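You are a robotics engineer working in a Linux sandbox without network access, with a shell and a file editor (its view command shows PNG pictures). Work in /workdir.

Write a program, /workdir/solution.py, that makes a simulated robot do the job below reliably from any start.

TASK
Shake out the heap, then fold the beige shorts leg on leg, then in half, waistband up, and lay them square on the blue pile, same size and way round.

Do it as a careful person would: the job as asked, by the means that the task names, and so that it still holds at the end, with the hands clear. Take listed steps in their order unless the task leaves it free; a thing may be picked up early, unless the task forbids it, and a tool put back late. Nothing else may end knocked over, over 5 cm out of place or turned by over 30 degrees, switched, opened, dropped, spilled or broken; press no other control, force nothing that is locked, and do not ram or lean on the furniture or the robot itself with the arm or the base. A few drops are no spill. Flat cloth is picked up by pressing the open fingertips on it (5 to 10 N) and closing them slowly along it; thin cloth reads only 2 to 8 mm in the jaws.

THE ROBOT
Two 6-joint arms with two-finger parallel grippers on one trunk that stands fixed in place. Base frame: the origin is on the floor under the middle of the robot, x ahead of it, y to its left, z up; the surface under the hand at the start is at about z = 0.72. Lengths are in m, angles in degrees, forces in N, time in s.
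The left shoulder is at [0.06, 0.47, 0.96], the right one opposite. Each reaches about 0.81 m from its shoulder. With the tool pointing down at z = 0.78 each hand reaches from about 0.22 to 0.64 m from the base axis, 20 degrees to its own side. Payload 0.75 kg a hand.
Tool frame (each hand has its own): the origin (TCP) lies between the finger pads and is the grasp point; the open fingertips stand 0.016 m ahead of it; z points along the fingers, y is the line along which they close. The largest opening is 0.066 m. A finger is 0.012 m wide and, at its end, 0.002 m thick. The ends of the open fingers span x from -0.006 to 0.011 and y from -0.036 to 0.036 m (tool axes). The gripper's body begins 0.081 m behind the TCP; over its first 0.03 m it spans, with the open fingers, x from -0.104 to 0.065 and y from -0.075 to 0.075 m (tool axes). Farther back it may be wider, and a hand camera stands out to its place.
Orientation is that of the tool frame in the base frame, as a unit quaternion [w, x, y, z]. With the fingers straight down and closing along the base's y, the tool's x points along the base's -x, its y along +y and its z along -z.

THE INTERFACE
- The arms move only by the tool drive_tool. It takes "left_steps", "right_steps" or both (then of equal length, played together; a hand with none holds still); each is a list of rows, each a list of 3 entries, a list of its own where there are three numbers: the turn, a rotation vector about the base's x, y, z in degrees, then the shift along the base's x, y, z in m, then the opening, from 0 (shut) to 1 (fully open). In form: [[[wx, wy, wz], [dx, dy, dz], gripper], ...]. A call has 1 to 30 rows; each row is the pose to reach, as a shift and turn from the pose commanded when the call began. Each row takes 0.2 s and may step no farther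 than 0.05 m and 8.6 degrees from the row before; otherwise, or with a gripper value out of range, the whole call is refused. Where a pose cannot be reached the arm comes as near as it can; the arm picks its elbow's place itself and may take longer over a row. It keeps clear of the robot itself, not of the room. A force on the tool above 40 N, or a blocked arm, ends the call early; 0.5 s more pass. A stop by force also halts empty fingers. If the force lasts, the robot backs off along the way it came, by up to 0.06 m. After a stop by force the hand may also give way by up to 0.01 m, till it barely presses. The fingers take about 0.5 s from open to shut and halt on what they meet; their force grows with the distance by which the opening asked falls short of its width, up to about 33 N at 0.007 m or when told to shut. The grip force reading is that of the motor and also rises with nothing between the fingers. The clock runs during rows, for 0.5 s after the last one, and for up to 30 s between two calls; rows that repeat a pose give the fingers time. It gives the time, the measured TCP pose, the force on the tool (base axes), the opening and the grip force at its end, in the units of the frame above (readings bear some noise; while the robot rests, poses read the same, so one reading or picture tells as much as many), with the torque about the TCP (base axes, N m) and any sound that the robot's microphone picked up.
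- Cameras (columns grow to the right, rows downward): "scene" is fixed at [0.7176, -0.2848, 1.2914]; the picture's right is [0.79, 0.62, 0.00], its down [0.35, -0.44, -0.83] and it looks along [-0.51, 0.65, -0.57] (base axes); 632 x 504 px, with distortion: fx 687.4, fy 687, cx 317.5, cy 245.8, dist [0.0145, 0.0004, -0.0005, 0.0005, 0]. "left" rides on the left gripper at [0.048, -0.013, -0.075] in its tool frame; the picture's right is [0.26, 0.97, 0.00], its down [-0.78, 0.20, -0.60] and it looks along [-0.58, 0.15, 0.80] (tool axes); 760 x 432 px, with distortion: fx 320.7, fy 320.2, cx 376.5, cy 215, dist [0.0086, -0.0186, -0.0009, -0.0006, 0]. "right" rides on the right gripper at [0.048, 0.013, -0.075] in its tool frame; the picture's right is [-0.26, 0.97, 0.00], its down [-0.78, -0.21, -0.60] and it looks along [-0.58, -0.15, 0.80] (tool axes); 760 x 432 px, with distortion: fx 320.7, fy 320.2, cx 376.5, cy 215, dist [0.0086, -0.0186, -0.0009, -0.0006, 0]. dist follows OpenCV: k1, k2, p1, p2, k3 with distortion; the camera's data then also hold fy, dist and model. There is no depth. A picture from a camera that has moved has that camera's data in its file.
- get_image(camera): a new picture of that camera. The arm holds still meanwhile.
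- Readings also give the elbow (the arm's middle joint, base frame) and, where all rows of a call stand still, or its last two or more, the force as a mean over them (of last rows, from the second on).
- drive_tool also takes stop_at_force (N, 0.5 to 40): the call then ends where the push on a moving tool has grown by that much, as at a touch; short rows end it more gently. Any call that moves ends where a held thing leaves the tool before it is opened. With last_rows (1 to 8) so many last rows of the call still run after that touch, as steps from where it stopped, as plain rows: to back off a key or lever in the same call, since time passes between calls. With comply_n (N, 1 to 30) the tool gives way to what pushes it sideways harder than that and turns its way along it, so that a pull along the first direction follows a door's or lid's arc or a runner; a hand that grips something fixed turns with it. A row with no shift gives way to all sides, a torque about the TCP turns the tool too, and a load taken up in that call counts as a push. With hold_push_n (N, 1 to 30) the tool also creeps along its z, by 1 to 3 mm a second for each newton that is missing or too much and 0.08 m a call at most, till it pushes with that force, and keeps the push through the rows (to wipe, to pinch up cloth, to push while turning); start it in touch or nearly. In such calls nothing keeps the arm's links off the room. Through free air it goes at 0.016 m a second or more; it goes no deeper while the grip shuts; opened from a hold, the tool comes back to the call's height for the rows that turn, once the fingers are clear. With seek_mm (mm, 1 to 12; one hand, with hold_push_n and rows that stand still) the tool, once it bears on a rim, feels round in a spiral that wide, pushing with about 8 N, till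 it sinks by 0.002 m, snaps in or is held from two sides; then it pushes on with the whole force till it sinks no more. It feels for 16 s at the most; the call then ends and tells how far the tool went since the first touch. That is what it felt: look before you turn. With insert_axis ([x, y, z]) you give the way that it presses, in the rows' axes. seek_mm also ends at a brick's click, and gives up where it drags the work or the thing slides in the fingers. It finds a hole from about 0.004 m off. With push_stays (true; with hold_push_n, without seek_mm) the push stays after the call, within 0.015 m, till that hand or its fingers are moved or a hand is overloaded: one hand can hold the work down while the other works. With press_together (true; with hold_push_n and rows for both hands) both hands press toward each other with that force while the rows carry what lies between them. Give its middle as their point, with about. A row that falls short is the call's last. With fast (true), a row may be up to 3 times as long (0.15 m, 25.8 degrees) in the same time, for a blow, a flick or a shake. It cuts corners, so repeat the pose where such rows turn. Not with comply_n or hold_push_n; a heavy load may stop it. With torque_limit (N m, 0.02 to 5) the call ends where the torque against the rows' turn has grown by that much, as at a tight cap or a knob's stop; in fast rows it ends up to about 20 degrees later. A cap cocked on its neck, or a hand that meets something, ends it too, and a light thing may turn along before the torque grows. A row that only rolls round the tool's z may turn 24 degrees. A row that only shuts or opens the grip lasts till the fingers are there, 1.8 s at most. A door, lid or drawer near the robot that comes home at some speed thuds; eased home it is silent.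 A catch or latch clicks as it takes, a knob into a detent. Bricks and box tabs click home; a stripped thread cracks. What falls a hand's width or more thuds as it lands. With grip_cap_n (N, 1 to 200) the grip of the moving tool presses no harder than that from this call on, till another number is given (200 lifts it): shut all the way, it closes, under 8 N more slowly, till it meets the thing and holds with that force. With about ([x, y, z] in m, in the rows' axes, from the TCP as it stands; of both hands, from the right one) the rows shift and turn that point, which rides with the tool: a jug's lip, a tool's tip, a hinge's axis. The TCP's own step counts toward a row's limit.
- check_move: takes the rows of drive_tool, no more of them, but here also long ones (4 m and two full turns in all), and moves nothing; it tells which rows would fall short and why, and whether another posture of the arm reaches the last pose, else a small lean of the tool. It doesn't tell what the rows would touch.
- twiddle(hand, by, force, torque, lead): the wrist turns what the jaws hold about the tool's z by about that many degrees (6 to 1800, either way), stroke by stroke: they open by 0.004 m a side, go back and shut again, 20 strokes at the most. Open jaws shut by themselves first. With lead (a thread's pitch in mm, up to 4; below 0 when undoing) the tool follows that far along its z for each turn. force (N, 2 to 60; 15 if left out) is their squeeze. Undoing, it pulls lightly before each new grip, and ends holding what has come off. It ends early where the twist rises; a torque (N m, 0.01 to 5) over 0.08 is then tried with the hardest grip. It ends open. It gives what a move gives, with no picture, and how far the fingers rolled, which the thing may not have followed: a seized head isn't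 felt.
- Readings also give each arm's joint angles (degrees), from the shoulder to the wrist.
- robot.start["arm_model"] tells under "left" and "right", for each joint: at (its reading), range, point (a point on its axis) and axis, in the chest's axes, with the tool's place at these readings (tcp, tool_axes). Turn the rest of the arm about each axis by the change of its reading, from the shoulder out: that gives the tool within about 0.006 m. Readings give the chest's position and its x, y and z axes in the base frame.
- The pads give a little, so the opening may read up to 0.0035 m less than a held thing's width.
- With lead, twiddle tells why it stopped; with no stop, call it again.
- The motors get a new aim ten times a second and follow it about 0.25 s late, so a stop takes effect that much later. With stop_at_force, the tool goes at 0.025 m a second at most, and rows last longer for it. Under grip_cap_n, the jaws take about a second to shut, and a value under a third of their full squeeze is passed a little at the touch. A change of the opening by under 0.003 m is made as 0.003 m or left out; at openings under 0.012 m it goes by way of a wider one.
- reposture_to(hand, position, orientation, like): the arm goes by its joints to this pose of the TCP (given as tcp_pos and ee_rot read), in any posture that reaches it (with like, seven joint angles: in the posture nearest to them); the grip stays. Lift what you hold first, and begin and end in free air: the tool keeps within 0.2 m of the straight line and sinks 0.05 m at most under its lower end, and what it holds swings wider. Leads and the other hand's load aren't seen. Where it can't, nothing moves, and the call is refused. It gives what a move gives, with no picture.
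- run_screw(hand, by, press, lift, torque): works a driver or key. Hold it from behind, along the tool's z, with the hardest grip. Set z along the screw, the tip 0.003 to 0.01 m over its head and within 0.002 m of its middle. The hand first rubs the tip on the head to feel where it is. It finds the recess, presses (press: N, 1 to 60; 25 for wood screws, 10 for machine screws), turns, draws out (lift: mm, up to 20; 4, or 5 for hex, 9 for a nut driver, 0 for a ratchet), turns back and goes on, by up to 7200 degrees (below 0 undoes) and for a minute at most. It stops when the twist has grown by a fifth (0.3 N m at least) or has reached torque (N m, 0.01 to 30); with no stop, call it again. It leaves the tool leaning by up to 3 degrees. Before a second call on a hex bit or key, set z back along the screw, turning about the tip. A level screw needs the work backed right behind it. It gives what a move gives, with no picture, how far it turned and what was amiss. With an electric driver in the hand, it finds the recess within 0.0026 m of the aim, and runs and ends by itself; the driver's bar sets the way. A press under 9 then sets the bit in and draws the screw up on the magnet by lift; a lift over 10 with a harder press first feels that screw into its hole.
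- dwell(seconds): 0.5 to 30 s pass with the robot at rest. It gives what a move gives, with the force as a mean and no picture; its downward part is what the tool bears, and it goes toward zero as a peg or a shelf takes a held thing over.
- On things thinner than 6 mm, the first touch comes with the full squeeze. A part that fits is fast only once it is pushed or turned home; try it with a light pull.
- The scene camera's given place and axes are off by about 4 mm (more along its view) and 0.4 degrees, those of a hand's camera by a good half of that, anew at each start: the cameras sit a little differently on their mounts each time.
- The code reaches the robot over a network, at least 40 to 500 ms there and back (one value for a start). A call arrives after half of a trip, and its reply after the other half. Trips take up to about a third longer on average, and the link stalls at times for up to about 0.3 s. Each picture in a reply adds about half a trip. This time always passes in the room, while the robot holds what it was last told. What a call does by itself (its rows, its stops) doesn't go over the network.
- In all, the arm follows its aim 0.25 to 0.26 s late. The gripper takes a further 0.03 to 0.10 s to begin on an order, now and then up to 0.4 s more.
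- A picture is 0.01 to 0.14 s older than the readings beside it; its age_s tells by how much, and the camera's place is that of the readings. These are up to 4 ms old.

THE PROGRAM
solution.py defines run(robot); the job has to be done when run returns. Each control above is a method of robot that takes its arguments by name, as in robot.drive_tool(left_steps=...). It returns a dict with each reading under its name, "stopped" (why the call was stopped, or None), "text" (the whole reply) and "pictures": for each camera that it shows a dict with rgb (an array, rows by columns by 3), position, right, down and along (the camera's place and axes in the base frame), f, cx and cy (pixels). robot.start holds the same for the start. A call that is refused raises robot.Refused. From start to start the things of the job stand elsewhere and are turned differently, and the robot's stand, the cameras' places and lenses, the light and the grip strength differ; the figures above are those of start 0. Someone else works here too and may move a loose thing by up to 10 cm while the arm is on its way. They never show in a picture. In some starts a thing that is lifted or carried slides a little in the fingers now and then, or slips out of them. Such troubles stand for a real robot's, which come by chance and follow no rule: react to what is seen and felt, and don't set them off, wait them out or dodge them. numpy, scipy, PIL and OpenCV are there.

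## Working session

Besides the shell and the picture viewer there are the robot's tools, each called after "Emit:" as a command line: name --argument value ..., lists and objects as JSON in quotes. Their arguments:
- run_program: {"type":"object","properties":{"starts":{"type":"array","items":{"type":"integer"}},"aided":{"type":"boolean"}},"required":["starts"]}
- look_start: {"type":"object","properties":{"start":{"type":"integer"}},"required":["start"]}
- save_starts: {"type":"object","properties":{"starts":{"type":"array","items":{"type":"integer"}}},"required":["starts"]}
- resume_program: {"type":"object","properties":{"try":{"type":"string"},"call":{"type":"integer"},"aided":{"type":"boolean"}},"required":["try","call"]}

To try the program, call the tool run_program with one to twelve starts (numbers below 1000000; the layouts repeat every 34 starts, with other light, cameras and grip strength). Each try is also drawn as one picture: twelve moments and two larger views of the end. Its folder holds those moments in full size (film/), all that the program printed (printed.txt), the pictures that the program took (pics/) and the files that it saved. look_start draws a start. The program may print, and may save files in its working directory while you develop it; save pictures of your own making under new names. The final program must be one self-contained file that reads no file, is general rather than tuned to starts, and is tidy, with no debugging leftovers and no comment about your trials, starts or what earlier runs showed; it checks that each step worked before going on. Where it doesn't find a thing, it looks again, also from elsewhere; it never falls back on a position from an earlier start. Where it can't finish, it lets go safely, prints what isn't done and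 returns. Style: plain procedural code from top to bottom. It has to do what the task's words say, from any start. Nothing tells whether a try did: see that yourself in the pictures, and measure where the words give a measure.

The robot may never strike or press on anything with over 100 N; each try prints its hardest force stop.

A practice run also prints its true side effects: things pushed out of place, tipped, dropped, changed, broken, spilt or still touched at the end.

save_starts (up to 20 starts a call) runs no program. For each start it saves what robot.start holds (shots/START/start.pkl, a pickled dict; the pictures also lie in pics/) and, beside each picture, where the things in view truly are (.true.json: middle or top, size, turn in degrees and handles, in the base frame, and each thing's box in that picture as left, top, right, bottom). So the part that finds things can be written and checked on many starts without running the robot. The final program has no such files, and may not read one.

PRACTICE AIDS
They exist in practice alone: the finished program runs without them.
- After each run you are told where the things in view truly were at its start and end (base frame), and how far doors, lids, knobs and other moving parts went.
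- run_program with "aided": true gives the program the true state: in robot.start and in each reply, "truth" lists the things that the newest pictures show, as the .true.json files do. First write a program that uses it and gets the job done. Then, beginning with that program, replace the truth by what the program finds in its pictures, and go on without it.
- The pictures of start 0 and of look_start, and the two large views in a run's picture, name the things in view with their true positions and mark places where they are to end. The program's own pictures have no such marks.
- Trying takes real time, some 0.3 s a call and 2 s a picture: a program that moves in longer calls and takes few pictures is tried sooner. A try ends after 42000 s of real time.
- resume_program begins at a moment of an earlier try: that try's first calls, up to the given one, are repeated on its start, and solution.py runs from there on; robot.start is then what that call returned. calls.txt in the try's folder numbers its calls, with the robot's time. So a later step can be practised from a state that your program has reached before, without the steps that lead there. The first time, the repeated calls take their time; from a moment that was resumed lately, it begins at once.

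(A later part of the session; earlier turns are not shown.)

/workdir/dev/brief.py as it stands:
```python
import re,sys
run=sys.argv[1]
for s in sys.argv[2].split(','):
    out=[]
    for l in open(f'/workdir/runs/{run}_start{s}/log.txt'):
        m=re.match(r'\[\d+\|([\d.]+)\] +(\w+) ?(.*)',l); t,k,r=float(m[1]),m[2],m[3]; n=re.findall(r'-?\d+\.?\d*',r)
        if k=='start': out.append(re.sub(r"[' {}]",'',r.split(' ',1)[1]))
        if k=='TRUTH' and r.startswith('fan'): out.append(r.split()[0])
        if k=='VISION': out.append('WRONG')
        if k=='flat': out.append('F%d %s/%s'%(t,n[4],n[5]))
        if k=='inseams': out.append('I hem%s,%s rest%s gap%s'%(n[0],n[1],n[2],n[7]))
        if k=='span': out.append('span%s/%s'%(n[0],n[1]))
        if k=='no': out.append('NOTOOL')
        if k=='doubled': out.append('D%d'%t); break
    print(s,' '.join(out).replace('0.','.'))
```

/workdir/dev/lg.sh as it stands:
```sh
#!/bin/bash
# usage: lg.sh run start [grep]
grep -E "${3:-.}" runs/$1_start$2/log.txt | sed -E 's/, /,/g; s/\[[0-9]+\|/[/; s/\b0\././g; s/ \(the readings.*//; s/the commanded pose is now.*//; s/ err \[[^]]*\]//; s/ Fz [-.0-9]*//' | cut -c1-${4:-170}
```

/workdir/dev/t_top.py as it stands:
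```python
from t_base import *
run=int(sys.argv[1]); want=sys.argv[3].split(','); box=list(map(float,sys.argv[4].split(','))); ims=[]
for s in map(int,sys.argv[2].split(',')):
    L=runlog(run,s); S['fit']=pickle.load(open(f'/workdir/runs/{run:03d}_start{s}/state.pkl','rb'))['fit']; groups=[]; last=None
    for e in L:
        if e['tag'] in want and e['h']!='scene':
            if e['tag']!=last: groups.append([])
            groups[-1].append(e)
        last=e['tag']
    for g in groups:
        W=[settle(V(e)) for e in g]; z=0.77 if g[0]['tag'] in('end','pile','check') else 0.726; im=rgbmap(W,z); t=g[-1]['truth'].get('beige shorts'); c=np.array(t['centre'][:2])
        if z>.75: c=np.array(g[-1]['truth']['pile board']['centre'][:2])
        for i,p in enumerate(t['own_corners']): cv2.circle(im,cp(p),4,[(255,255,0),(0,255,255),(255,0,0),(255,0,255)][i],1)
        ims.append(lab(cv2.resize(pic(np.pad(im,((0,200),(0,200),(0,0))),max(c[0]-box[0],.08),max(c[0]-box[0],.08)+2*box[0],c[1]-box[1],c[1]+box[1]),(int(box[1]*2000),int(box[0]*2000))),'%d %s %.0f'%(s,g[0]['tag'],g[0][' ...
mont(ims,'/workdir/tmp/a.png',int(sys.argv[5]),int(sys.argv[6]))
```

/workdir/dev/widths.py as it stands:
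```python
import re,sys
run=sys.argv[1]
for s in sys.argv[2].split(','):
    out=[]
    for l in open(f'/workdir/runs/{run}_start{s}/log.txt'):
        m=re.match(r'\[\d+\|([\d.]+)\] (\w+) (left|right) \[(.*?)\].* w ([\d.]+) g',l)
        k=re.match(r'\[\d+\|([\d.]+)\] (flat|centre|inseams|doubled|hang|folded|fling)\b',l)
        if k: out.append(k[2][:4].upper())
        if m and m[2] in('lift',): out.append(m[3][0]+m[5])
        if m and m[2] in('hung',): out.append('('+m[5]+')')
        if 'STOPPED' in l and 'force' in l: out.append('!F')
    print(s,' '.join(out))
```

Emit:
run_program --starts '[0,1,6,8,12,14,10,21,3,5,17,27]' --aided true

```text
start 0: the program ran to its end; ended at 236 s after 146 calls; force stops 1, the hardest at 40 N; side effects: none; picture: runs/022_start0/film.png
truly, at the start (base frame, m): beige shorts middle [0.449, 0.131, 0.753], its own corners (two of the hem, then the upper outer ends) [[0.403, 0.141, 0.721], [0.412, 0.012, 0.721], [0.517, 0.013, 0.726], [0.542, 0.161, 0.722]], the middle of its top edge [0.469, 0.055, 0.721], 18% lying open; folded blue shorts middle [0.417, 0.541, 0.752], turned -74.0 degrees; folded blue shorts middle [0.42, 0.548, 0.736], turned -77.0 degrees; pile board middle [0.419, 0.547, 0.724], turned -76.0 degrees; work basket middle [0.552, -0.249, 0.765], turned -9.0 degrees
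truly, at the end (base frame, m): beige shorts middle [0.38, 0.532, 0.769], its own corners (two of the hem, then the upper outer ends) [[0.47, 0.379, 0.754], [0.483, 0.432, 0.771], [0.555, 0.568, 0.78], [0.529, 0.493, 0.776]], the middle of its top edge [0.494, 0.672, 0.795], 32% lying open; work basket middle [0.56, -0.246, 0.765], turned -10.0 degrees
Not done: the folded shorts lie 3 cm off the pile.

start 1: the program ran to its end; ended at 210 s after 134 calls; force stops 0; side effects: none; picture: runs/022_start1/film.png
truly, at the start (base frame, m): beige shorts middle [0.411, 0.089, 0.753], its own corners (two of the hem, then the upper outer ends) [[0.457, 0.079, 0.721], [0.448, 0.209, 0.721], [0.343, 0.207, 0.726], [0.318, 0.059, 0.722]], the middle of its top edge [0.391, 0.165, 0.721], 18% lying open; folded blue shorts middle [0.401, 0.532, 0.752], turned -90.0 degrees; work basket middle [0.597, -0.237, 0.765], turned -16.0 degrees; folded blue shorts middle [0.407, 0.538, 0.736], turned -93.0 degrees; pile board middle [0.405, 0.537, 0.724], turned -92.0 degrees
truly, at the end (base frame, m): beige shorts middle [0.372, 0.531, 0.771], its own corners (two of the hem, then the upper outer ends) [[0.423, 0.35, 0.727], [0.424, 0.347, 0.767], [0.518, 0.535, 0.78], [0.487, 0.479, 0.791]], the middle of its top edge [0.5, 0.659, 0.788], 30% lying open; work basket middle [0.596, -0.238, 0.765], turned -16.0 degrees

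start 6: the program ran to its end; ended at 241 s after 113 calls; force stops 0; side effects: none; picture: runs/022_start6/film.png
truly, at the start (base frame, m): beige shorts middle [0.411, 0.189, 0.753], its own corners (two of the hem, then the upper outer ends) [[0.457, 0.179, 0.721], [0.448, 0.309, 0.721], [0.343, 0.307, 0.726], [0.318, 0.159, 0.722]], the middle of its top edge [0.391, 0.265, 0.721], 18% lying open; work basket middle [0.573, -0.131, 0.765], turned -9.0 degrees; folded blue shorts middle [0.401, 0.631, 0.752], turned -74.0 degrees; pile board middle [0.403, 0.637, 0.724], turned -75.0 degrees; folded blue shorts middle [0.404, 0.638, 0.736], turned -76.0 degrees
truly, at the end (base frame, m): beige shorts middle [0.427, 0.187, 0.73], its own corners (two of the hem, then the upper outer ends) [[0.206, 0.295, 0.727], [0.278, 0.397, 0.722], [0.459, -0.01, 0.725], [0.362, 0.031, 0.736]], the middle of its top edge [0.544, 0.026, 0.758], 50% lying open; pile board middle [0.403, 0.637, 0.724], turned -75.0 degrees; folded blue shorts middle [0.401, 0.631, 0.752], turned -74.0 degrees; folded blue shorts middle [0.404, 0.638, 0.736], turned -76.0 degrees; work basket middle [0.657, -0.155, 0.765], turned -27.0 degrees
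Not done: dev stop.

start 8: the program ran to its end; ended at 218 s after 141 calls; force stops 0; side effects: none; picture: runs/022_start8/film.png
truly, at the start (base frame, m): beige shorts middle [0.449, 0.081, 0.753], its own corners (two of the hem, then the upper outer ends) [[0.403, 0.091, 0.721], [0.412, -0.039, 0.721], [0.517, -0.037, 0.726], [0.542, 0.111, 0.722]], the middle of its top edge [0.469, 0.005, 0.721], 18% lying open; folded blue shorts middle [0.391, 0.533, 0.752], turned -85.0 degrees; folded blue shorts middle [0.396, 0.54, 0.736], turned -88.0 degrees; pile board middle [0.394, 0.539, 0.724], turned -87.0 degrees; work basket middle [0.58, -0.293, 0.765], turned 5.0 degrees
truly, at the end (base frame, m): beige shorts middle [0.363, 0.533, 0.771], its own corners (two of the hem, then the upper outer ends) [[0.434, 0.393, 0.765], [0.456, 0.411, 0.773], [0.533, 0.497, 0.768], [0.514, 0.509, 0.796]], the middle of its top edge [0.493, 0.686, 0.77], 30% lying open; work basket middle [0.58, -0.293, 0.765], turned 5.0 degrees

start 12: the program ran to its end; ended at 148 s after 95 calls; force stops 0; side effects: none; picture: runs/022_start12/film.png
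truly, at the start (base frame, m): beige shorts middle [0.449, 0.031, 0.753], its own corners (two of the hem, then the upper outer ends) [[0.403, 0.041, 0.721], [0.412, -0.088, 0.721], [0.517, -0.087, 0.726], [0.542, 0.061, 0.722]], the middle of its top edge [0.469, -0.045, 0.721], 18% lying open; folded blue shorts middle [0.403, 0.417, 0.752], turned -100.0 degrees; work basket middle [0.649, -0.315, 0.765], turned -17.0 degrees; folded blue shorts middle [0.41, 0.422, 0.736], turned -103.0 degrees; pile board middle [0.408, 0.421, 0.724], turned -101.0 degrees
truly, at the end (base frame, m): beige shorts middle [0.381, 0.02, 0.73], its own corners (two of the hem, then the upper outer ends) [[0.305, 0.25, 0.731], [0.363, 0.25, 0.723], [0.275, -0.165, 0.725], [0.314, -0.197, 0.729]], the middle of its top edge [0.45, -0.255, 0.722], 48% lying open
Not done: dev stop.

start 14: the program ran to its end; ended at 219 s after 130 calls; force stops 1, the hardest at 40 N; side effects: none; picture: runs/022_start14/film.png
truly, at the start (base frame, m): beige shorts middle [0.461, 0.089, 0.753], its own corners (two of the hem, then the upper outer ends) [[0.507, 0.079, 0.721], [0.498, 0.209, 0.721], [0.393, 0.207, 0.726], [0.368, 0.059, 0.722]], the middle of its top edge [0.441, 0.165, 0.721], 18% lying open; folded blue shorts middle [0.412, 0.513, 0.752], turned -83.0 degrees; folded blue shorts middle [0.416, 0.519, 0.736], turned -86.0 degrees; pile board middle [0.415, 0.518, 0.724], turned -84.0 degrees
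truly, at the end (base frame, m): beige shorts middle [0.355, 0.523, 0.768], its own corners (two of the hem, then the upper outer ends) [[0.372, 0.343, 0.744], [0.505, 0.48, 0.772], [0.516, 0.504, 0.766], [0.45, 0.411, 0.781]], the middle of its top edge [0.487, 0.598, 0.789], 33% lying open
Not done: the folded shorts lie 13 cm off the pile.

start 10: the program ran to its end; ended at 224 s after 141 calls; force stops 0; side effects: none; picture: runs/022_start10/film.png
truly, at the start (base frame, m): beige shorts middle [0.461, 0.039, 0.753], its own corners (two of the hem, then the upper outer ends) [[0.507, 0.029, 0.721], [0.498, 0.159, 0.721], [0.393, 0.157, 0.726], [0.368, 0.009, 0.722]], the middle of its top edge [0.441, 0.115, 0.721], 18% lying open; work basket middle [0.59, -0.285, 0.765], turned -9.0 degrees; folded blue shorts middle [0.421, 0.46, 0.752], turned -89.0 degrees
truly, at the end (base frame, m): beige shorts middle [0.38, 0.463, 0.771], its own corners (two of the hem, then the upper outer ends) [[0.444, 0.308, 0.773], [0.447, 0.326, 0.785], [0.538, 0.425, 0.77], [0.523, 0.431, 0.796]], the middle of its top edge [0.511, 0.602, 0.775], 30% lying open
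Not done: the folded shorts lie 3 cm off the pile.

start 21: the program ran to its end; ended at 196 s after 101 calls; force stops 1, the hardest at 40 N; side effects: none; picture: runs/022_start21/film.png
truly, at the start (base frame, m): beige shorts middle [0.399, 0.181, 0.753], its own corners (two of the hem, then the upper outer ends) [[0.353, 0.191, 0.721], [0.362, 0.062, 0.721], [0.467, 0.063, 0.726], [0.492, 0.211, 0.722]], the middle of its top edge [0.419, 0.105, 0.721], 18% lying open; work basket middle [0.529, -0.188, 0.765], turned 8.0 degrees; folded blue shorts middle [0.408, 0.644, 0.752], turned -92.0 degrees; folded blue shorts middle [0.414, 0.649, 0.736], turned -95.0 degrees; pile board middle [0.412, 0.649, 0.724], turned -94.0 degrees
truly, at the end (base frame, m): beige shorts middle [0.437, 0.143, 0.733], its own corners (two of the hem, then the upper outer ends) [[0.207, 0.22, 0.73], [0.276, 0.326, 0.722], [0.547, 0.027, 0.721], [0.39, -0.015, 0.754]], the middle of its top edge [0.535, 0.098, 0.759], 45% lying open
Not done: dev stop.

start 3: the program ran to its end; ended at 176 s after 115 calls; force stops 4, the hardest at 57 N; side effects: none; picture: runs/022_start3/film.png
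truly, at the start (base frame, m): beige shorts middle [0.449, -0.019, 0.753], its own corners (two of the hem, then the upper outer ends) [[0.403, -0.009, 0.721], [0.412, -0.139, 0.721], [0.517, -0.137, 0.726], [0.542, 0.011, 0.722]], the middle of its top edge [0.469, -0.095, 0.721], 18% lying open; work basket middle [0.638, -0.421, 0.765], turned -3.0 degrees; folded blue shorts middle [0.458, 0.425, 0.752], turned -75.0 degrees
truly, at the end (base frame, m): beige shorts middle [0.454, 0.002, 0.727], its own corners (two of the hem, then the upper outer ends) [[0.292, 0.221, 0.729], [0.292, 0.225, 0.721], [0.438, -0.231, 0.722], [0.427, -0.227, 0.755]], the middle of its top edge [0.599, -0.217, 0.74], 49% lying open
Not done: dev stop.

start 5: the program ran to its end; ended at 152 s after 96 calls; force stops 0; side effects: none; picture: runs/022_start5/film.png
truly, at the start (base frame, m): beige shorts middle [0.449, -0.019, 0.753], its own corners (two of the hem, then the upper outer ends) [[0.403, -0.009, 0.721], [0.412, -0.139, 0.721], [0.517, -0.137, 0.726], [0.542, 0.011, 0.722]], the middle of its top edge [0.469, -0.095, 0.721], 18% lying open; folded blue shorts middle [0.441, 0.371, 0.752], turned -110.0 degrees; pile board middle [0.447, 0.375, 0.724], turned -111.0 degrees; folded blue shorts middle [0.449, 0.375, 0.736], turned -112.0 degrees
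truly, at the end (base frame, m): beige shorts middle [0.461, 0.058, 0.744], its own corners (two of the hem, then the upper outer ends) [[0.522, 0.183, 0.729], [0.395, 0.207, 0.728], [0.415, -0.105, 0.724], [0.36, -0.029, 0.721]], the middle of its top edge [0.421, -0.1, 0.751], 28% lying open; folded blue shorts middle [0.441, 0.371, 0.752], turned -110.0 degrees; folded blue shorts middle [0.449, 0.375, 0.736], turned -112.0 degrees; pile board middle [0.447, 0.375, 0.724], turned -111.0 degrees; work basket middle [0.616, -0.398, 0.765], turned -3.0 degrees
Not done: dev stop.

start 17: the program ran to its end; ended at 163 s after 103 calls; force stops 0; side effects: none; picture: runs/022_start17/film.png
truly, at the start (base frame, m): beige shorts middle [0.461, -0.061, 0.753], its own corners (two of the hem, then the upper outer ends) [[0.507, -0.071, 0.721], [0.498, 0.059, 0.721], [0.393, 0.057, 0.726], [0.368, -0.091, 0.722]], the middle of its top edge [0.441, 0.015, 0.721], 18% lying open; folded blue shorts middle [0.387, 0.389, 0.752], turned -101.0 degrees; folded blue shorts middle [0.393, 0.394, 0.736], turned -103.0 degrees; pile board middle [0.392, 0.394, 0.724], turned -102.0 degrees
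truly, at the end (base frame, m): beige shorts middle [0.487, 0.048, 0.743], its own corners (two of the hem, then the upper outer ends) [[0.558, 0.192, 0.722], [0.419, 0.16, 0.721], [0.476, -0.007, 0.743], [0.418, -0.023, 0.721]], the middle of its top edge [0.423, -0.12, 0.729], 27% lying open; folded blue shorts middle [0.387, 0.389, 0.752], turned -101.0 degrees; folded blue shorts middle [0.393, 0.394, 0.736], turned -103.0 degrees; pile board middle [0.392, 0.394, 0.724], turned -102.0 degrees; work basket middle [0.663, -0.387, 0.765], turned 24.0 degrees
Not done: dev stop.

start 27: the program ran to its end; ended at 216 s after 146 calls; force stops 0; side effects: none; picture: runs/022_start27/film.png
truly, at the start (base frame, m): beige shorts middle [0.411, 0.039, 0.753], its own corners (two of the hem, then the upper outer ends) [[0.457, 0.029, 0.721], [0.448, 0.159, 0.721], [0.343, 0.157, 0.726], [0.318, 0.009, 0.722]], the middle of its top edge [0.391, 0.115, 0.721], 18% lying open; work basket middle [0.56, -0.316, 0.765], turned 7.0 degrees
truly, at the end (base frame, m): beige shorts middle [0.346, 0.537, 0.769], its own corners (two of the hem, then the upper outer ends) [[0.416, 0.386, 0.772], [0.404, 0.4, 0.778], [0.515, 0.502, 0.769], [0.485, 0.465, 0.783]], the middle of its top edge [0.492, 0.646, 0.795], 31% lying open; work basket middle [0.56, -0.316, 0.765], turned 7.0 degrees
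Not done: the folded shorts lie 3 cm off the pile.
```

```bash
cd /workdir; python3 dev/brief.py 022 0,1,6,8,12,14,10,21,3,5,17,27; for s in 0 1 6 8 12 14 10 21 3 5 17 27; do echo == $s; dev/lg.sh 022 $s "\] (place|doubled|STOPPED|folded|stacked)" 175; done; cd dev; python3 t_top.py 22 0,1,6,8,12,14,10,21,3,27 doubled 0.26,0.34 4 400
```

```text
0 SLANT:.012 fan3 F71 .36/.936 F96 .367/.965 I hem.692,.16 rest.12 gap.028 span.423/.406 D144
1 SLANT:.024 fan3 F71 .366/.985 F96 .387/.976 I hem.692,.171 rest.12 gap.006 span.396/.381 D142
6 SLANT:.0 fan3 fan16 F95 .362/.908 F126 .369/.955 I hem.68,.169 rest.12 gap.006 span.407/.394 D193
8 SLANT:.012 fan3 F71 .36/.882 F95 .38/.952 I hem.716,.114 rest.12 gap.034 NOTOOL I hem.681,.11 rest.18 gap.024 span.434/.414 D144
12 SLANT:.024 fan3 F72 .348/.951 F95 .385/.986 I hem.72,.099 rest.12 gap.006 NOTOOL I hem.689,.086 rest.18 gap.006 NOTOOL I hem.654,.069 rest.22 gap.008 span.438/.418 D147
14 SLANT:.0 fan3 F75 .37/.977 F100 .377/.98 I hem.696,.156 rest.12 gap.022 span.418/.397 D154
10 SLANT:.012 fan3 F72 .354/.973 F96 .372/.975 I hem.702,.097 rest.12 gap.026 NOTOOL I hem.671,.087 rest.18 gap.02 span.43/.414 D147
21 SLANT:.024 fan3 F89 .39/.965 F117 .406/.966 I hem.638,.15 rest.12 gap.008 span.358/.341 D171
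3 SLANT:.0 fan3 F74 .352/.95 F98 .376/.959 I hem.695,.053 rest.12 gap.02 NOTOOL I hem.658,.045 rest.18 gap.008 NOTOOL I hem.624,.037 rest.22 gap.006 NOTOOL I hem.611,.034 rest.26 gap.006 span.422/.398 D153
5 SLANT:.012 fan3 fan16 fan26 fan3 F96 .362/.956 F120 .377/.965 I hem.709,.066 rest.12 gap.026 NOTOOL I hem.675,.043 rest.18 gap.01 NOTOOL I hem.638,.02 rest.22 gap.004 NOTOOL I hem.637,.02 rest.26 gap.004 NOTOOL
17 SLANT:.024 fan3 F74 .34/.924 F100 .347/.949 F125 .357/.963 I hem.714,.059 rest.12 gap.006 NOTOOL I hem.676,.043 rest.18 gap.006 NOTOOL I hem.639,.057 rest.22 gap.012 I hem.639,.058 rest.26 gap.014
27 SLANT:.0 fan3 F68 .355/.963 F92 .378/.964 I hem.699,.091 rest.12 gap.06 I hem.665,.084 rest.18 gap.044 I hem.629,.075 rest.22 gap.032 span.426/.406 D144
== 0
[131.9] STOPPED stopped in row 19 (right hand): the force on the tool passed its limit at 40 N
[132.9] place [.61,.195,105.0]
[144.0] doubled [.601,.2,107.228] [[-.006,-.002],[.012,.28]] true [[.209,.276],[.182,.25],[-.281,.154],[-.26,.181],[-.271,.003]]
[154.0] STOPPED stopped in row 3 (left hand): the held thing left the tool; 
[184.6] place [.49,.37,-40.0]
[189.7] folded [.475,.192,-46.0] grip [-.112,.108]
[212.1] stacked [-.01,-.029,-2.193] .031
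[235.2] stacked [-.017,-.025,-3.189] .031
== 1
[131.3] place [.57,.18,95.0]
[142.3] doubled [.569,.147,94.422] [[-.012,-.002],[.024,.286]] true [[.245,.282],[.215,.299],[-.235,.144],[-.216,.19],[-.228,.013]]
[163.8] place [.445,.325,-25.0]
[168.8] folded [.477,.148,-23.0] grip [-.094,.13]
[191.2] stacked [-.009,-.011,-2.157] .016
[209.7] stacked [-.013,-.011,.843] .015
== 6
[163.5] STOPPED stopped in row 5 (left hand): the held thing left the tool; 
[179.7] place [.57,.27,95.0]
[193.3] doubled [.56,.285,95.745] [[.0,.0],[-.0,.268]] true [[.208,.256],[.153,.26],[-.283,.129],[-.254,.207],[-.259,.024]]
[218.0] doubled [.546,.263,107.222] [[.0,.0],[.0,.314]] true [[.131,.315],[.207,.216],[-.235,.164],[-.167,.244],[-.226,.072]]
[223.1] STOPPED None row 14 (row 14: the arm would meet the robot's body; short by .025 m and .0 degrees) [12,14]
[226.7] doubled [.543,.266,107.224] [[.0,.0],[.0,.314]] true [[.127,.313],[.203,.214],[-.239,.162],[-.171,.242],[-.23,.07]]
[231.9] STOPPED None row 14 (row 14: the arm would meet the robot's body; short by .01 m and .0 degrees) [12,14]
[235.4] doubled [.543,.265,108.189] [[.0,.0],[.0,.312]] true [[.134,.311],[.208,.211],[-.235,.166],[-.166,.245],[-.227,.074]]
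[240.7] STOPPED None row 14 (row 14: the arm would meet the robot's body; short by .015 m and .0 degrees) [12,14]
== 8
[133.7] place [.59,.135,95.0]
[144.4] doubled [.554,.157,98.516] [[-.006,.0],[.012,.262]] true [[.193,.216],[.199,.245],[-.261,.191],[-.251,.186],[-.293,.006]]
[166.4] place [.445,.325,-25.0]
[171.6] folded [.487,.151,-30.0] grip [-.124,.101]
[194.5] stacked [-.005,-.014,4.114] .024
[217.9] stacked [-.01,-.011,3.596] .02
== 12
[136.6] place [.53,.015,80.0]
[147.3] doubled [.509,.045,85.602] [[-.012,.0],[.024,.252]] true [[.189,.219],[.194,.161],[-.227,.217],[-.256,.175],[-.303,.035]]
== 14
[51.3] STOPPED stopped in row 6 (right hand): the force on the tool passed its limit at 40 N
[142.4] place [.6,.165,100.0]
[154.0] doubled [.569,.16,102.978] [[-.0,-.012],[.0,.25]] true [[.203,.245],[.172,.238],[-.272,.142],[-.259,.17],[-.248,.02]]
[189.5] place [.46,.34,-30.0]
[194.8] folded [.476,.169,-39.0] grip [-.112,.093]
[218.9] stacked [-.054,-.022,-27.188] .13
== 10
[136.5] place [.58,.12,90.0]
[147.7] doubled [.566,.128,91.109] [[-.006,-.004],[.012,.278]] true [[.19,.258],[.181,.265],[-.268,.169],[-.268,.179],[-.257,.007]]
[171.1] place [.43,.28,-20.0]
[176.1] folded [.49,.111,-24.0] grip [-.118,.109]
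[199.7] stacked [-.016,-.021,-.836] .023
[223.6] stacked [-.024,-.017,-.196] .025
== 21
[65.5] STOPPED stopped in row 5 (right hand): the force on the tool passed its limit at 40 N
[158.9] place [.57,.225,100.0]
[171.7] doubled [.55,.287,97.361] [[-.012,.0],[.024,.282]] true [[.137,.273],[.085,.26],[-.257,.034],[-.269,.203],[-.186,.034]]
[195.0] doubled [.558,.192,95.93] [[-.012,.0],[.024,.346]] true [[.064,.346],[.162,.266],[-.163,.028],[-.189,.188],[-.091,.032]]
== 3
[119.8] STOPPED None row 1 (row 1: the arm would meet the other arm; short by .006 m and .0 degrees) [2]
[135.7] STOPPED None row 13 (row 13: joint 5 at its end (1 is at the shoulder); short by .034 m and 11.0 degrees) [4,7,9,11,13]
[142.5] place [.59,.045,95.0]
[153.8] doubled [.583,.059,95.93] [[.0,-.0],[.0,.28]] true [[.191,.272],[.195,.272],[-.273,.174],[-.268,.184],[-.276,.012]]
[156.2] STOPPED stopped in row 7 (left hand): the arm was blocked (arm near the other arm); 
[157.6] STOPPED stopped in row 4 (right hand): the arm was blocked (hand on the other arm); 
[159.8] doubled [.58,.061,96.972] [[-.0,-.002],[-.0,.276]] true [[.194,.266],[.198,.266],[-.273,.176],[-.267,.187],[-.278,.015]]
[162.2] STOPPED stopped in row 8 (right hand): the force on the tool passed its limit at 43 N
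[163.6] STOPPED stopped in row 4 (right hand): the force on the tool passed its limit at 52 N
[165.8] doubled [.582,.059,96.043] [[.0,-.002],[-.0,.278]] true [[.192,.271],[.196,.271],[-.273,.174],[-.268,.184],[-.276,.012]]
[168.2] STOPPED stopped in row 7 (left hand): the force on the tool passed its limit at 57 N
[169.6] STOPPED stopped in row 4 (right hand): the arm was blocked (hand on the other arm); 
[171.8] doubled [.582,.059,96.044] [[.0,-.0],[.0,.278]] true [[.192,.271],[.196,.271],[-.273,.174],[-.268,.184],[-.276,.012]]
[174.3] STOPPED stopped in row 8 (left hand): the force on the tool passed its limit at 54 N
[175.5] STOPPED None row 3 (row 3: the arm would meet the other arm; short by .023 m and 10.0 degrees) row 3 (row 3: the arm would meet the other arm; short by .022 m and 9.0 
== 5
[140.8] STOPPED None row 1 (row 1: the arm would meet the other arm; short by .017 m and .0 degrees) [2]
== 17
[147.5] STOPPED None row 2 (row 2: the arm would meet the other arm; short by .012 m and 12.0 degrees) [10,12]
[148.3] STOPPED None row 1 (row 1: the arm would meet the other arm; short by .027 m and 21.0 degrees) [9]
[149.2] STOPPED None row 1 (row 1: the arm would meet the other arm; short by .021 m and .0 degrees) [2]
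[152.1] STOPPED None row 2 (row 2: the arm would meet the other arm; short by .006 m and 6.0 degrees) [10,12]
[152.9] STOPPED None row 1 (row 1: the arm would meet the other arm; short by .029 m and 23.0 degrees) [8]
== 27
[133.1] place [.59,.135,95.0]
[144.2] doubled [.59,.141,95.0] [[.0,-.002],[-.0,.274]] true [[.201,.275],[.169,.278],[-.271,.164],[-.264,.196],[-.256,.015]]
[165.0] place [.43,.325,-25.0]
[170.1] folded [.462,.14,-33.0] grip [-.122,.114]
[192.5] stacked [-.016,-.021,-2.788] .028
[216.0] stacked [-.022,-.015,-2.151] .028
```

View /workdir/tmp/a.png

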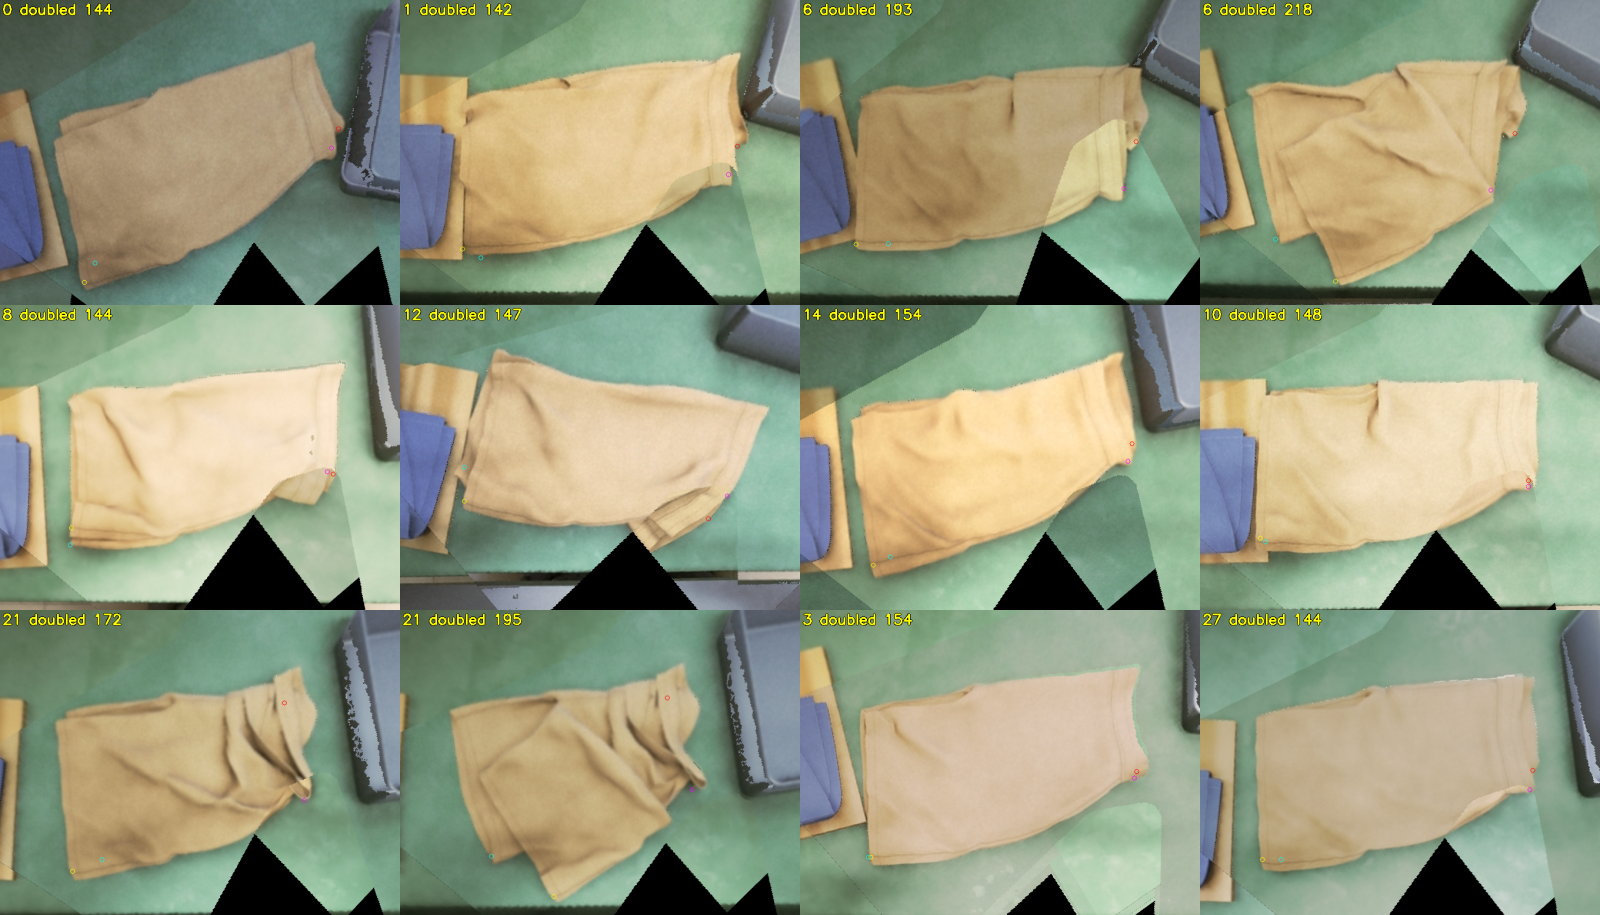

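```bash
cd /workdir/dev; cat t_tow.py | head -30; python3 t_tow.py 22 0,1,8,14,10,27; python3 t_top.py 22 0,1,8,10,27,14 folded,end 0.25,0.25 6 300
```

```text
from t_base import *
IDEAL=np.array([[.19,-.3],[.272,-.185],[.277,-.01]])
def kabsch(P,Q):
    p,q=P-P.mean(0),Q-Q.mean(0); a=np.degrees(np.arctan2((p[:,0]*q[:,1]-p[:,1]*q[:,0]).sum(),(p*q).sum())); return np.r_[within(np.r_[Q.mean(0),a],-P.mean(0)),a]
if __name__=='__main__':
 run=int(sys.argv[1])
 for s in map(int,sys.argv[2].split(',')):
    L=runlog(run,s); S.update(pickle.load(open(f'/workdir/runs/{run:03d}_start{s}/state.pkl','rb'))); A=np.r_[box_corners(S['pile'])[1],S['pile'][4]]; print('start',s,(A*[1000,1000,1]).round())
    for e in L:
        if e['tag'] in('folded','carry','final'):
            t=e['truth']['beige shorts']; c=np.array(t['own_corners'])[:,:2]; q=seen_from(A,[(c[0]+c[1])/2,(c[2]+c[3])/2,t['neck'][:2]]); S['reply']=e['reply']; h=seen_from(A,fingertip('left')[:2]); k=kabsch(IDEAL,q)
            print(' ',e['tag'],int(e['t']),'H,W,N',(q*1000).astype(int).tolist(),'pose',(k*[1000,1000,1]).astype(int),'hand',(h*1000).astype(int),'in cloth',(seen_from(k,h)*1000).astype(int),'d',(np.linalg.norm(q-h,axis=1)*1000).astype(int), (seen_from(A,np.array(t['corners'])[:,:2])*1000).astype(int).tolist() if e['tag']=='final' else '')
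start 0 [239. 657.  14.]
  folded 189 H,W,N [[33, -597], [170, -642], [286, -561]] pose [ 204 -306  -64] hand [ 151 -358] in cloth [ 23 -70] d [266 284 244] 
  carry 196 H,W,N [[103, -450], [244, -493], [360, -410]] pose [ 272 -157  -63] hand [ 227 -221] in cloth [ 36 -68] d [260 273 231] 
  carry 198 H,W,N [[154, -408], [298, -395], [378, -277]] pose [204 -72 -41] hand [ 181 -143] in cloth [ 30 -67] d [265 277 238] 
  carry 199 H,W,N [[185, -365], [306, -314], [361, -179]] pose [135 -29 -26] hand [131 -96] in cloth [ 25 -61] d [274 279 244] 
  carry 201 H,W,N [[188, -338], [296, -262], [328, -118]] pose [ 76 -15 -15] hand [ 82 -72] in cloth [ 20 -52] d [286 286 249] 
  carry 202 H,W,N [[182, -316], [285, -225], [286, -77]] pose [ 23 -16  -5] hand [ 41 -63] in cloth [ 22 -43] d [290 292 244] 
  carry 203 H,W,N [[177, -305], [270, -201], [257, -53]] pose [-10 -21   0] hand [ 14 -61] in cloth [ 25 -40] d [293 291 242] 
  final 212 H,W,N [[177, -305], [271, -201], [257, -53]] pose [-10 -21   0] hand [ 129 -284] in cloth [ 140 -263] d [ 52 164 264] [[0, -40], [-17, -310], [165, -331], [264, -33]]
  carry 226 H,W,N [[167, -302], [262, -197], [251, -48]] pose [-17 -14   0] hand [  3 -54] in cloth [ 21 -39] d [297 295 247] 
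  final 235 H,W,N [[167, -302], [262, -197], [251, -48]] pose [-17 -15   0] hand [ 125 -277] in cloth [ 145 -260] d [ 49 158 260] [[-13, -34], [-29, -298], [154, -328], [258, -29]]
start 1 [275. 690.  -2.]
  folded 168 H,W,N [[204, -689], [327, -577], [369, -432]] pose [ 105 -343  -15] hand [ 176 -380] in cloth [ 78 -17] d [310 247 199] 
  carry 175 H,W,N [[145, -528], [284, -434], [345, -295]] pose [  96 -171  -23] hand [ 168 -228] in cloth [ 89 -23] d [301 236 188] 
  carry 177 H,W,N [[133, -456], [274, -362], [334, -222]] pose [ 85 -98 -22] hand [ 161 -149] in cloth [ 89 -16] d [308 241 188] 
  carry 178 H,W,N [[142, -409], [271, -300], [322, -159]] pose [ 62 -56 -18] hand [145 -92] in cloth [90 -8] d [317 242 189] 
  carry 180 H,W,N [[156, -368], [266, -246], [294, -94]] pose [ 21 -34  -9] hand [102 -58] in cloth [ 83 -11] d [314 249 195] 
  carry 181 H,W,N [[159, -348], [252, -209], [261, -56]] pose [-17 -33  -1] hand [ 68 -44] in cloth [85 -9] d [317 247 193] 
  carry 182 H,W,N [[158, -338], [243, -191], [242, -36]] pose [-37 -32   2] hand [ 48 -37] in cloth [85 -8] d [319 247 193] 
  final 191 H,W,N [[158, -337], [238, -181], [231, -27]] pose [-48 -36   4] hand [ 166 -279] in cloth [ 196 -258] d [ 58 121 259] [[-23, -293], [155, -349], [238, -17], [9, -19]]
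  final 209 H,W,N [[158, -337], [232, -176], [226, -25]] pose [-54 -38   5] hand [ 156 -276] in cloth [ 188 -256] d [ 61 125 260] [[-28, -287], [155, -349], [232, -13], [9, -18]]
start 8 [243. 677.   3.]
  folded 171 H,W,N [[187, -659], [307, -633], [410, -478]] pose [ 194 -314  -34] hand [ 165 -386] in cloth [ 17 -75] d [273 284 262] 
  carry 178 H,W,N [[143, -483], [263, -488], [405, -366]] pose [ 237 -151  -49] hand [ 199 -219] in cloth [ 27 -72] d [270 277 252] 
  carry 180 H,W,N [[182, -417], [300, -395], [411, -245]] pose [200 -72 -37] hand [ 184 -141] in cloth [ 28 -64] d [275 279 249] 
  carry 181 H,W,N [[215, -360], [309, -308], [373, -132]] pose [119 -31 -18] hand [128 -94] in cloth [ 29 -57] d [279 279 247] 
  carry 183 H,W,N [[218, -326], [301, -260], [329, -77]] pose [ 63 -22  -8] hand [ 77 -78] in cloth [ 21 -52] d [285 289 252] 
  carry 184 H,W,N [[205, -305], [291, -224], [298, -41]] pose [ 28 -11  -3] hand [ 37 -64] in cloth [ 11 -52] d [293 299 262] 
  carry 185 H,W,N [[198, -287], [279, -200], [267, -15]] pose [ -2 -10   1] hand [  9 -62] in cloth [ 10 -52] d [293 303 263] 
  final 194 H,W,N [[197, -286], [274, -193], [257, -9]] pose [-14 -15   4] hand [ 149 -283] in cloth [ 144 -278] d [ 48 154 294] [[-27, -58], [15, -306], [280, -204], [257, -9]]
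  carry 209 H,W,N [[185, -286], [270, -190], [249, -6]] pose [-20 -11   3] hand [ 10 -55] in cloth [ 28 -45] d [289 293 244] 
  final 217 H,W,N [[185, -286], [270, -190], [250, -5]] pose [-20 -10   3] hand [ 146 -272] in cloth [ 150 -271] d [ 42 149 286] [[-23, -42], [1, -290], [277, -201], [250, -5]]
start 14 [259. 660.   6.]
  folded 194 H,W,N [[185, -562], [253, -613], [331, -505]] pose [ 237 -264  -52] hand [ 152 -365] in cloth [  28 -129] d [199 267 226] 
  carry 201 H,W,N [[178, -416], [233, -483], [344, -404]] pose [ 321 -146  -69] hand [ 221 -216] in cloth [  30 -117] d [204 267 224] 
  carry 203 H,W,N [[201, -374], [272, -390], [350, -280]] pose [202 -61 -42] hand [ 176 -142] in cloth [ 35 -78] d [233 265 221] 
  carry 205 H,W,N [[198, -344], [260, -325], [321, -205]] pose [111 -35 -26] hand [124 -97] in cloth [ 39 -50] d [257 264 223] 
  carry 206 H,W,N [[185, -303], [243, -281], [287, -146]] pose [ 56 -10 -18] hand [ 76 -68] in cloth [ 36 -49] d [258 271 225] 
  carry 208 H,W,N [[172, -279], [224, -248], [251, -108]] pose [ 1 -7 -9] hand [ 34 -53] in cloth [ 39 -39] d [264 272 223] 
  carry 209 H,W,N [[154, -266], [204, -225], [221, -83]] pose [-36  -5  -5] hand [  1 -45] in cloth [ 41 -35] d [268 272 223] 
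  final 218 H,W,N [[153, -265], [202, -224], [220, -84]] pose [-38  -4  -5] hand [ 128 -281] in cloth [ 190 -260] d [ 30  94 217] [[-87, -259], [74, -339], [253, -77], [82, 12]]
start 10 [273. 623.   0.]
  folded 176 H,W,N [[202, -637], [332, -590], [388, -424]] pose [ 150 -299  -24] hand [ 153 -363] in cloth [ 28 -57] d [277 288 242] 
  carry 183 H,W,N [[142, -472], [279, -473], [389, -333]] pose [ 206 -137  -43] hand [ 189 -207] in cloth [ 36 -63] d [268 280 235] 
  carry 184 H,W,N [[169, -413], [300, -397], [392, -246]] pose [187 -73 -36] hand [ 182 -137] in cloth [ 34 -54] d [276 285 236] 
  carry 186 H,W,N [[193, -371], [307, -321], [361, -157]] pose [118 -39 -21] hand [132 -93] in cloth [ 32 -45] d [284 287 236] 
  carry 187 H,W,N [[194, -342], [297, -275], [324, -100]] pose [ 64 -28 -11] hand [ 88 -72] in cloth [ 32 -38] d [290 291 237] 
  carry 189 H,W,N [[185, -326], [288, -237], [289, -59]] pose [ 21 -24  -4] hand [ 45 -61] in cloth [ 26 -34] d [299 299 243] 
  carry 190 H,W,N [[177, -310], [272, -214], [261, -35]] pose [ -8 -21   0] hand [ 19 -55] in cloth [ 27 -33] d [300 299 242] 
  final 199 H,W,N [[177, -310], [267, -206], [253, -29]] pose [-18 -24   1] hand [ 138 -288] in cloth [ 148 -268] d [ 44 152 282] [[-2, -43], [20, -323], [267, -227], [274, -45]]
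  carry 214 H,W,N [[172, -305], [258, -194], [237, -24]] pose [-34 -27   3] hand [  6 -64] in cloth [ 38 -39] d [292 283 233] 
  final 223 H,W,N [[172, -305], [257, -194], [238, -20]] pose [-34 -26   3] hand [ 125 -283] in cloth [ 142 -267] d [ 52 158 285] [[-5, -32], [13, -318], [171, -314], [259, -36]]
start 27 [248. 694.  -2.]
  folded 170 H,W,N [[214, -664], [334, -645], [403, -505]] pose [ 200 -332  -33] hand [ 183 -386] in cloth [ 15 -54] d [280 299 249] 
  carry 176 H,W,N [[152, -486], [275, -494], [378, -373]] pose [ 219 -159  -46] hand [ 191 -219] in cloth [ 24 -61] d [270 287 242] 
  carry 178 H,W,N [[168, -416], [293, -409], [382, -278]] pose [200 -83 -40] hand [ 181 -138] in cloth [ 21 -54] d [278 292 244] 
  carry 180 H,W,N [[193, -370], [305, -332], [363, -181]] pose [135 -40 -25] hand [131 -92] in cloth [ 18 -49] d [285 296 248] 
  carry 181 H,W,N [[195, -336], [292, -277], [329, -118]] pose [ 77 -20 -15] hand [ 83 -66] in cloth [ 17 -42] d [292 297 251] 
  carry 182 H,W,N [[184, -321], [284, -238], [289, -77]] pose [ 25 -21  -6] hand [ 40 -55] in cloth [ 17 -31] d [302 305 250] 
  carry 184 H,W,N [[173, -300], [266, -214], [257, -52]] pose [ -8 -16  -1] hand [ 10 -48] in cloth [ 20 -31] d [300 305 246] 
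  final 192 H,W,N [[173, -300], [266, -213], [256, -50]] pose [ -9 -16  -1] hand [ 155 -284] in cloth [ 171 -263] d [ 24 132 255] [[-16, -38], [9, -314], [251, -245], [264, -34]]
  carry 206 H,W,N [[170, -297], [258, -205], [248, -47]] pose [-19 -16   0] hand [ 13 -61] in cloth [ 33 -45] d [282 284 235] 
  carry 207 H,W,N [[170, -296], [257, -202], [245, -44]] pose [-23 -17   0] hand [ 10 -62] in cloth [ 32 -45] d [283 284 235] 
  final 216 H,W,N [[170, -296], [257, -203], [245, -41]] pose [-23 -17   0] hand [ 151 -281] in cloth [ 172 -264] d [ 24 131 257] [[-9, -33], [6, -311], [176, -303], [252, -27]]
```

View /workdir/tmp/a.png

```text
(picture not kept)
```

```bash
cd /workdir; for s in 27 10 0; do echo == $s; dev/lg.sh 022 $s "\] (pile|towed|stacked)" 140 | sed 's/{.*//' | sed -n '1p;5,$p'; done; echo; dev/lg.sh 022 14 "^\[[0-9]+\|(15[4-9]|1[678][0-9])" 150 | grep -v TRUTH | grep -E "ridge|lift|track|hung|span|over|no tool"; python3 dev/widths.py 022 0,1,8,10,27,14
```

```text
== 27
[140.6] pile [.383,.535,.278,.31,-1.562] 
[181.3] towed .004 aim [.326,.633,-15.675] hand [.33,.626,.798] seen [.409,.483,-17.675] grip [-.119,.112]
[182.7] towed .011 aim [.283,.646,-7.788] hand [.287,.638,.801] seen [.389,.502,-9.788] grip [-.124,.117]
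[184.0] towed .017 aim [.252,.651,-3.35] hand [.257,.646,.804] seen [.373,.518,-4.35] grip [-.125,.118]
[192.5] stacked [-.016,-.021,-2.788] .028
[206.6] towed .026 aim [.26,.635,-4.02] hand [.26,.632,.804] seen [.368,.518,-4.02] grip [-.115,.106]
[207.7] towed .023 aim [.256,.636,-3.713] hand [.256,.632,.805] seen [.367,.518,-3.713] grip [-.117,.106]
[216.0] stacked [-.022,-.015,-2.151] .028
== 10
[144.0] pile [.412,.468,.278,.31,.0] 
[187.7] towed .005 aim [.354,.559,-14.146] hand [.361,.55,.801] seen [.441,.416,-17.146] grip [-.116,.105]
[189.2] towed .011 aim [.313,.569,-6.589] hand [.319,.562,.802] seen [.419,.436,-8.589] grip [-.118,.109]
[190.6] towed .017 aim [.284,.573,-1.836] hand [.292,.568,.802] seen [.404,.451,-2.836] grip [-.118,.111]
[199.7] stacked [-.016,-.021,-.836] .023
[214.4] towed .025 aim [.28,.561,-1.196] hand [.28,.559,.806] seen [.4,.453,-.196] grip [-.12,.105]
[223.6] stacked [-.024,-.017,-.196] .025
== 0
[140.4] pile [.412,.542,.279,.309,14.407] 
[201.1] towed .007 aim [.332,.615,-.297] hand [.337,.608,.811] seen [.451,.503,-1.297] grip [-.116,.102]
[202.4] towed .01 aim [.289,.612,8.322] hand [.295,.606,.813] seen [.43,.519,7.322] grip [-.123,.103]
[203.4] towed .011 aim [.262,.607,13.214] hand [.268,.601,.815] seen [.406,.527,14.214] grip [-.116,.105]
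[212.1] stacked [-.01,-.029,-2.193] .031
[226.4] towed .029 aim [.257,.606,12.218] hand [.256,.605,.807] seen [.405,.529,15.218] grip [-.124,.114]
[235.2] stacked [-.017,-.025,-3.189] .031

[154.0] ridge left [.562,.159] 0 8
[154.0] ridge right [.349,.11] 10 28
[154.0] ridge left [.552,.156] 0 4
[154.0] ridge right [.359,.112] 10 32
[157.9] track [.0,.0] .975
[157.9] track [2.0,.0] .999
[167.2] lift left [.551,.16,.766] r [-.7,.2,.1] w 9.9 g 11.8
[167.2] lift right [.344,.102,.765] r [.3,.6,-.2] w 4.1 g 13.7
[179.9] lift right [.351,.104,.76] r [.6,.7,-.6] w 4.3 g 15.2
[185.1] hung left [.618,.21,1.169] r [-.6,-.5,-.0] w 9.9 g 12.5
[185.1] hung right [.513,.027,1.156] r [-1.2,.3,.5] w 4.3 g 15.4
[185.1] span .214 .201
[189.5] over left [.445,.312,.755] r [.2,-1.0,-.0] w 10.1 g 14.2
[189.5] over right [.336,.125,.751] r [-.6,.0,.1] w 4.3 g 15.0
0 l4.9 r4.0 FLIN FLAT l2.7 r5.0 FLIN FLAT CENT r6.1 INSE l3.8 (3.8) (6.5) !F DOUB l8.1 r4.1 r4.9 (7.9) (4.7) FOLD l9.4
1 l2.9 r3.5 FLIN FLAT l7.8 r3.5 FLIN FLAT CENT r5.2 INSE l4.1 (4.1) (5.2) DOUB l7.5 r5.8 (7.0) (5.5) FOLD l0.0
8 l4.9 r3.4 FLIN FLAT l3.0 r3.8 FLIN FLAT CENT r7.2 INSE INSE l3.8 (3.8) (6.5) DOUB l6.8 r6.1 (6.5) (6.1) FOLD l6.5
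10 l2.9 r2.6 FLIN FLAT l4.1 r4.1 FLIN FLAT CENT r3.2 INSE INSE l4.3 (4.3) (2.9) DOUB l9.6 r6.4 (7.8) (5.8) FOLD l7.5
27 l2.7 r2.7 FLIN FLAT l4.2 r6.9 FLIN FLAT CENT r3.2 INSE INSE INSE l4.0 (4.0) (2.9) DOUB l5.9 r6.5 (5.5) (6.3) FOLD l6.3
14 l2.6 !F r2.0 FLIN FLAT l3.5 r2.3 FLIN FLAT CENT r2.9 INSE l3.8 (3.8) (2.9) DOUB l9.9 r4.1 r4.3 (9.9) (4.3) FOLD
```

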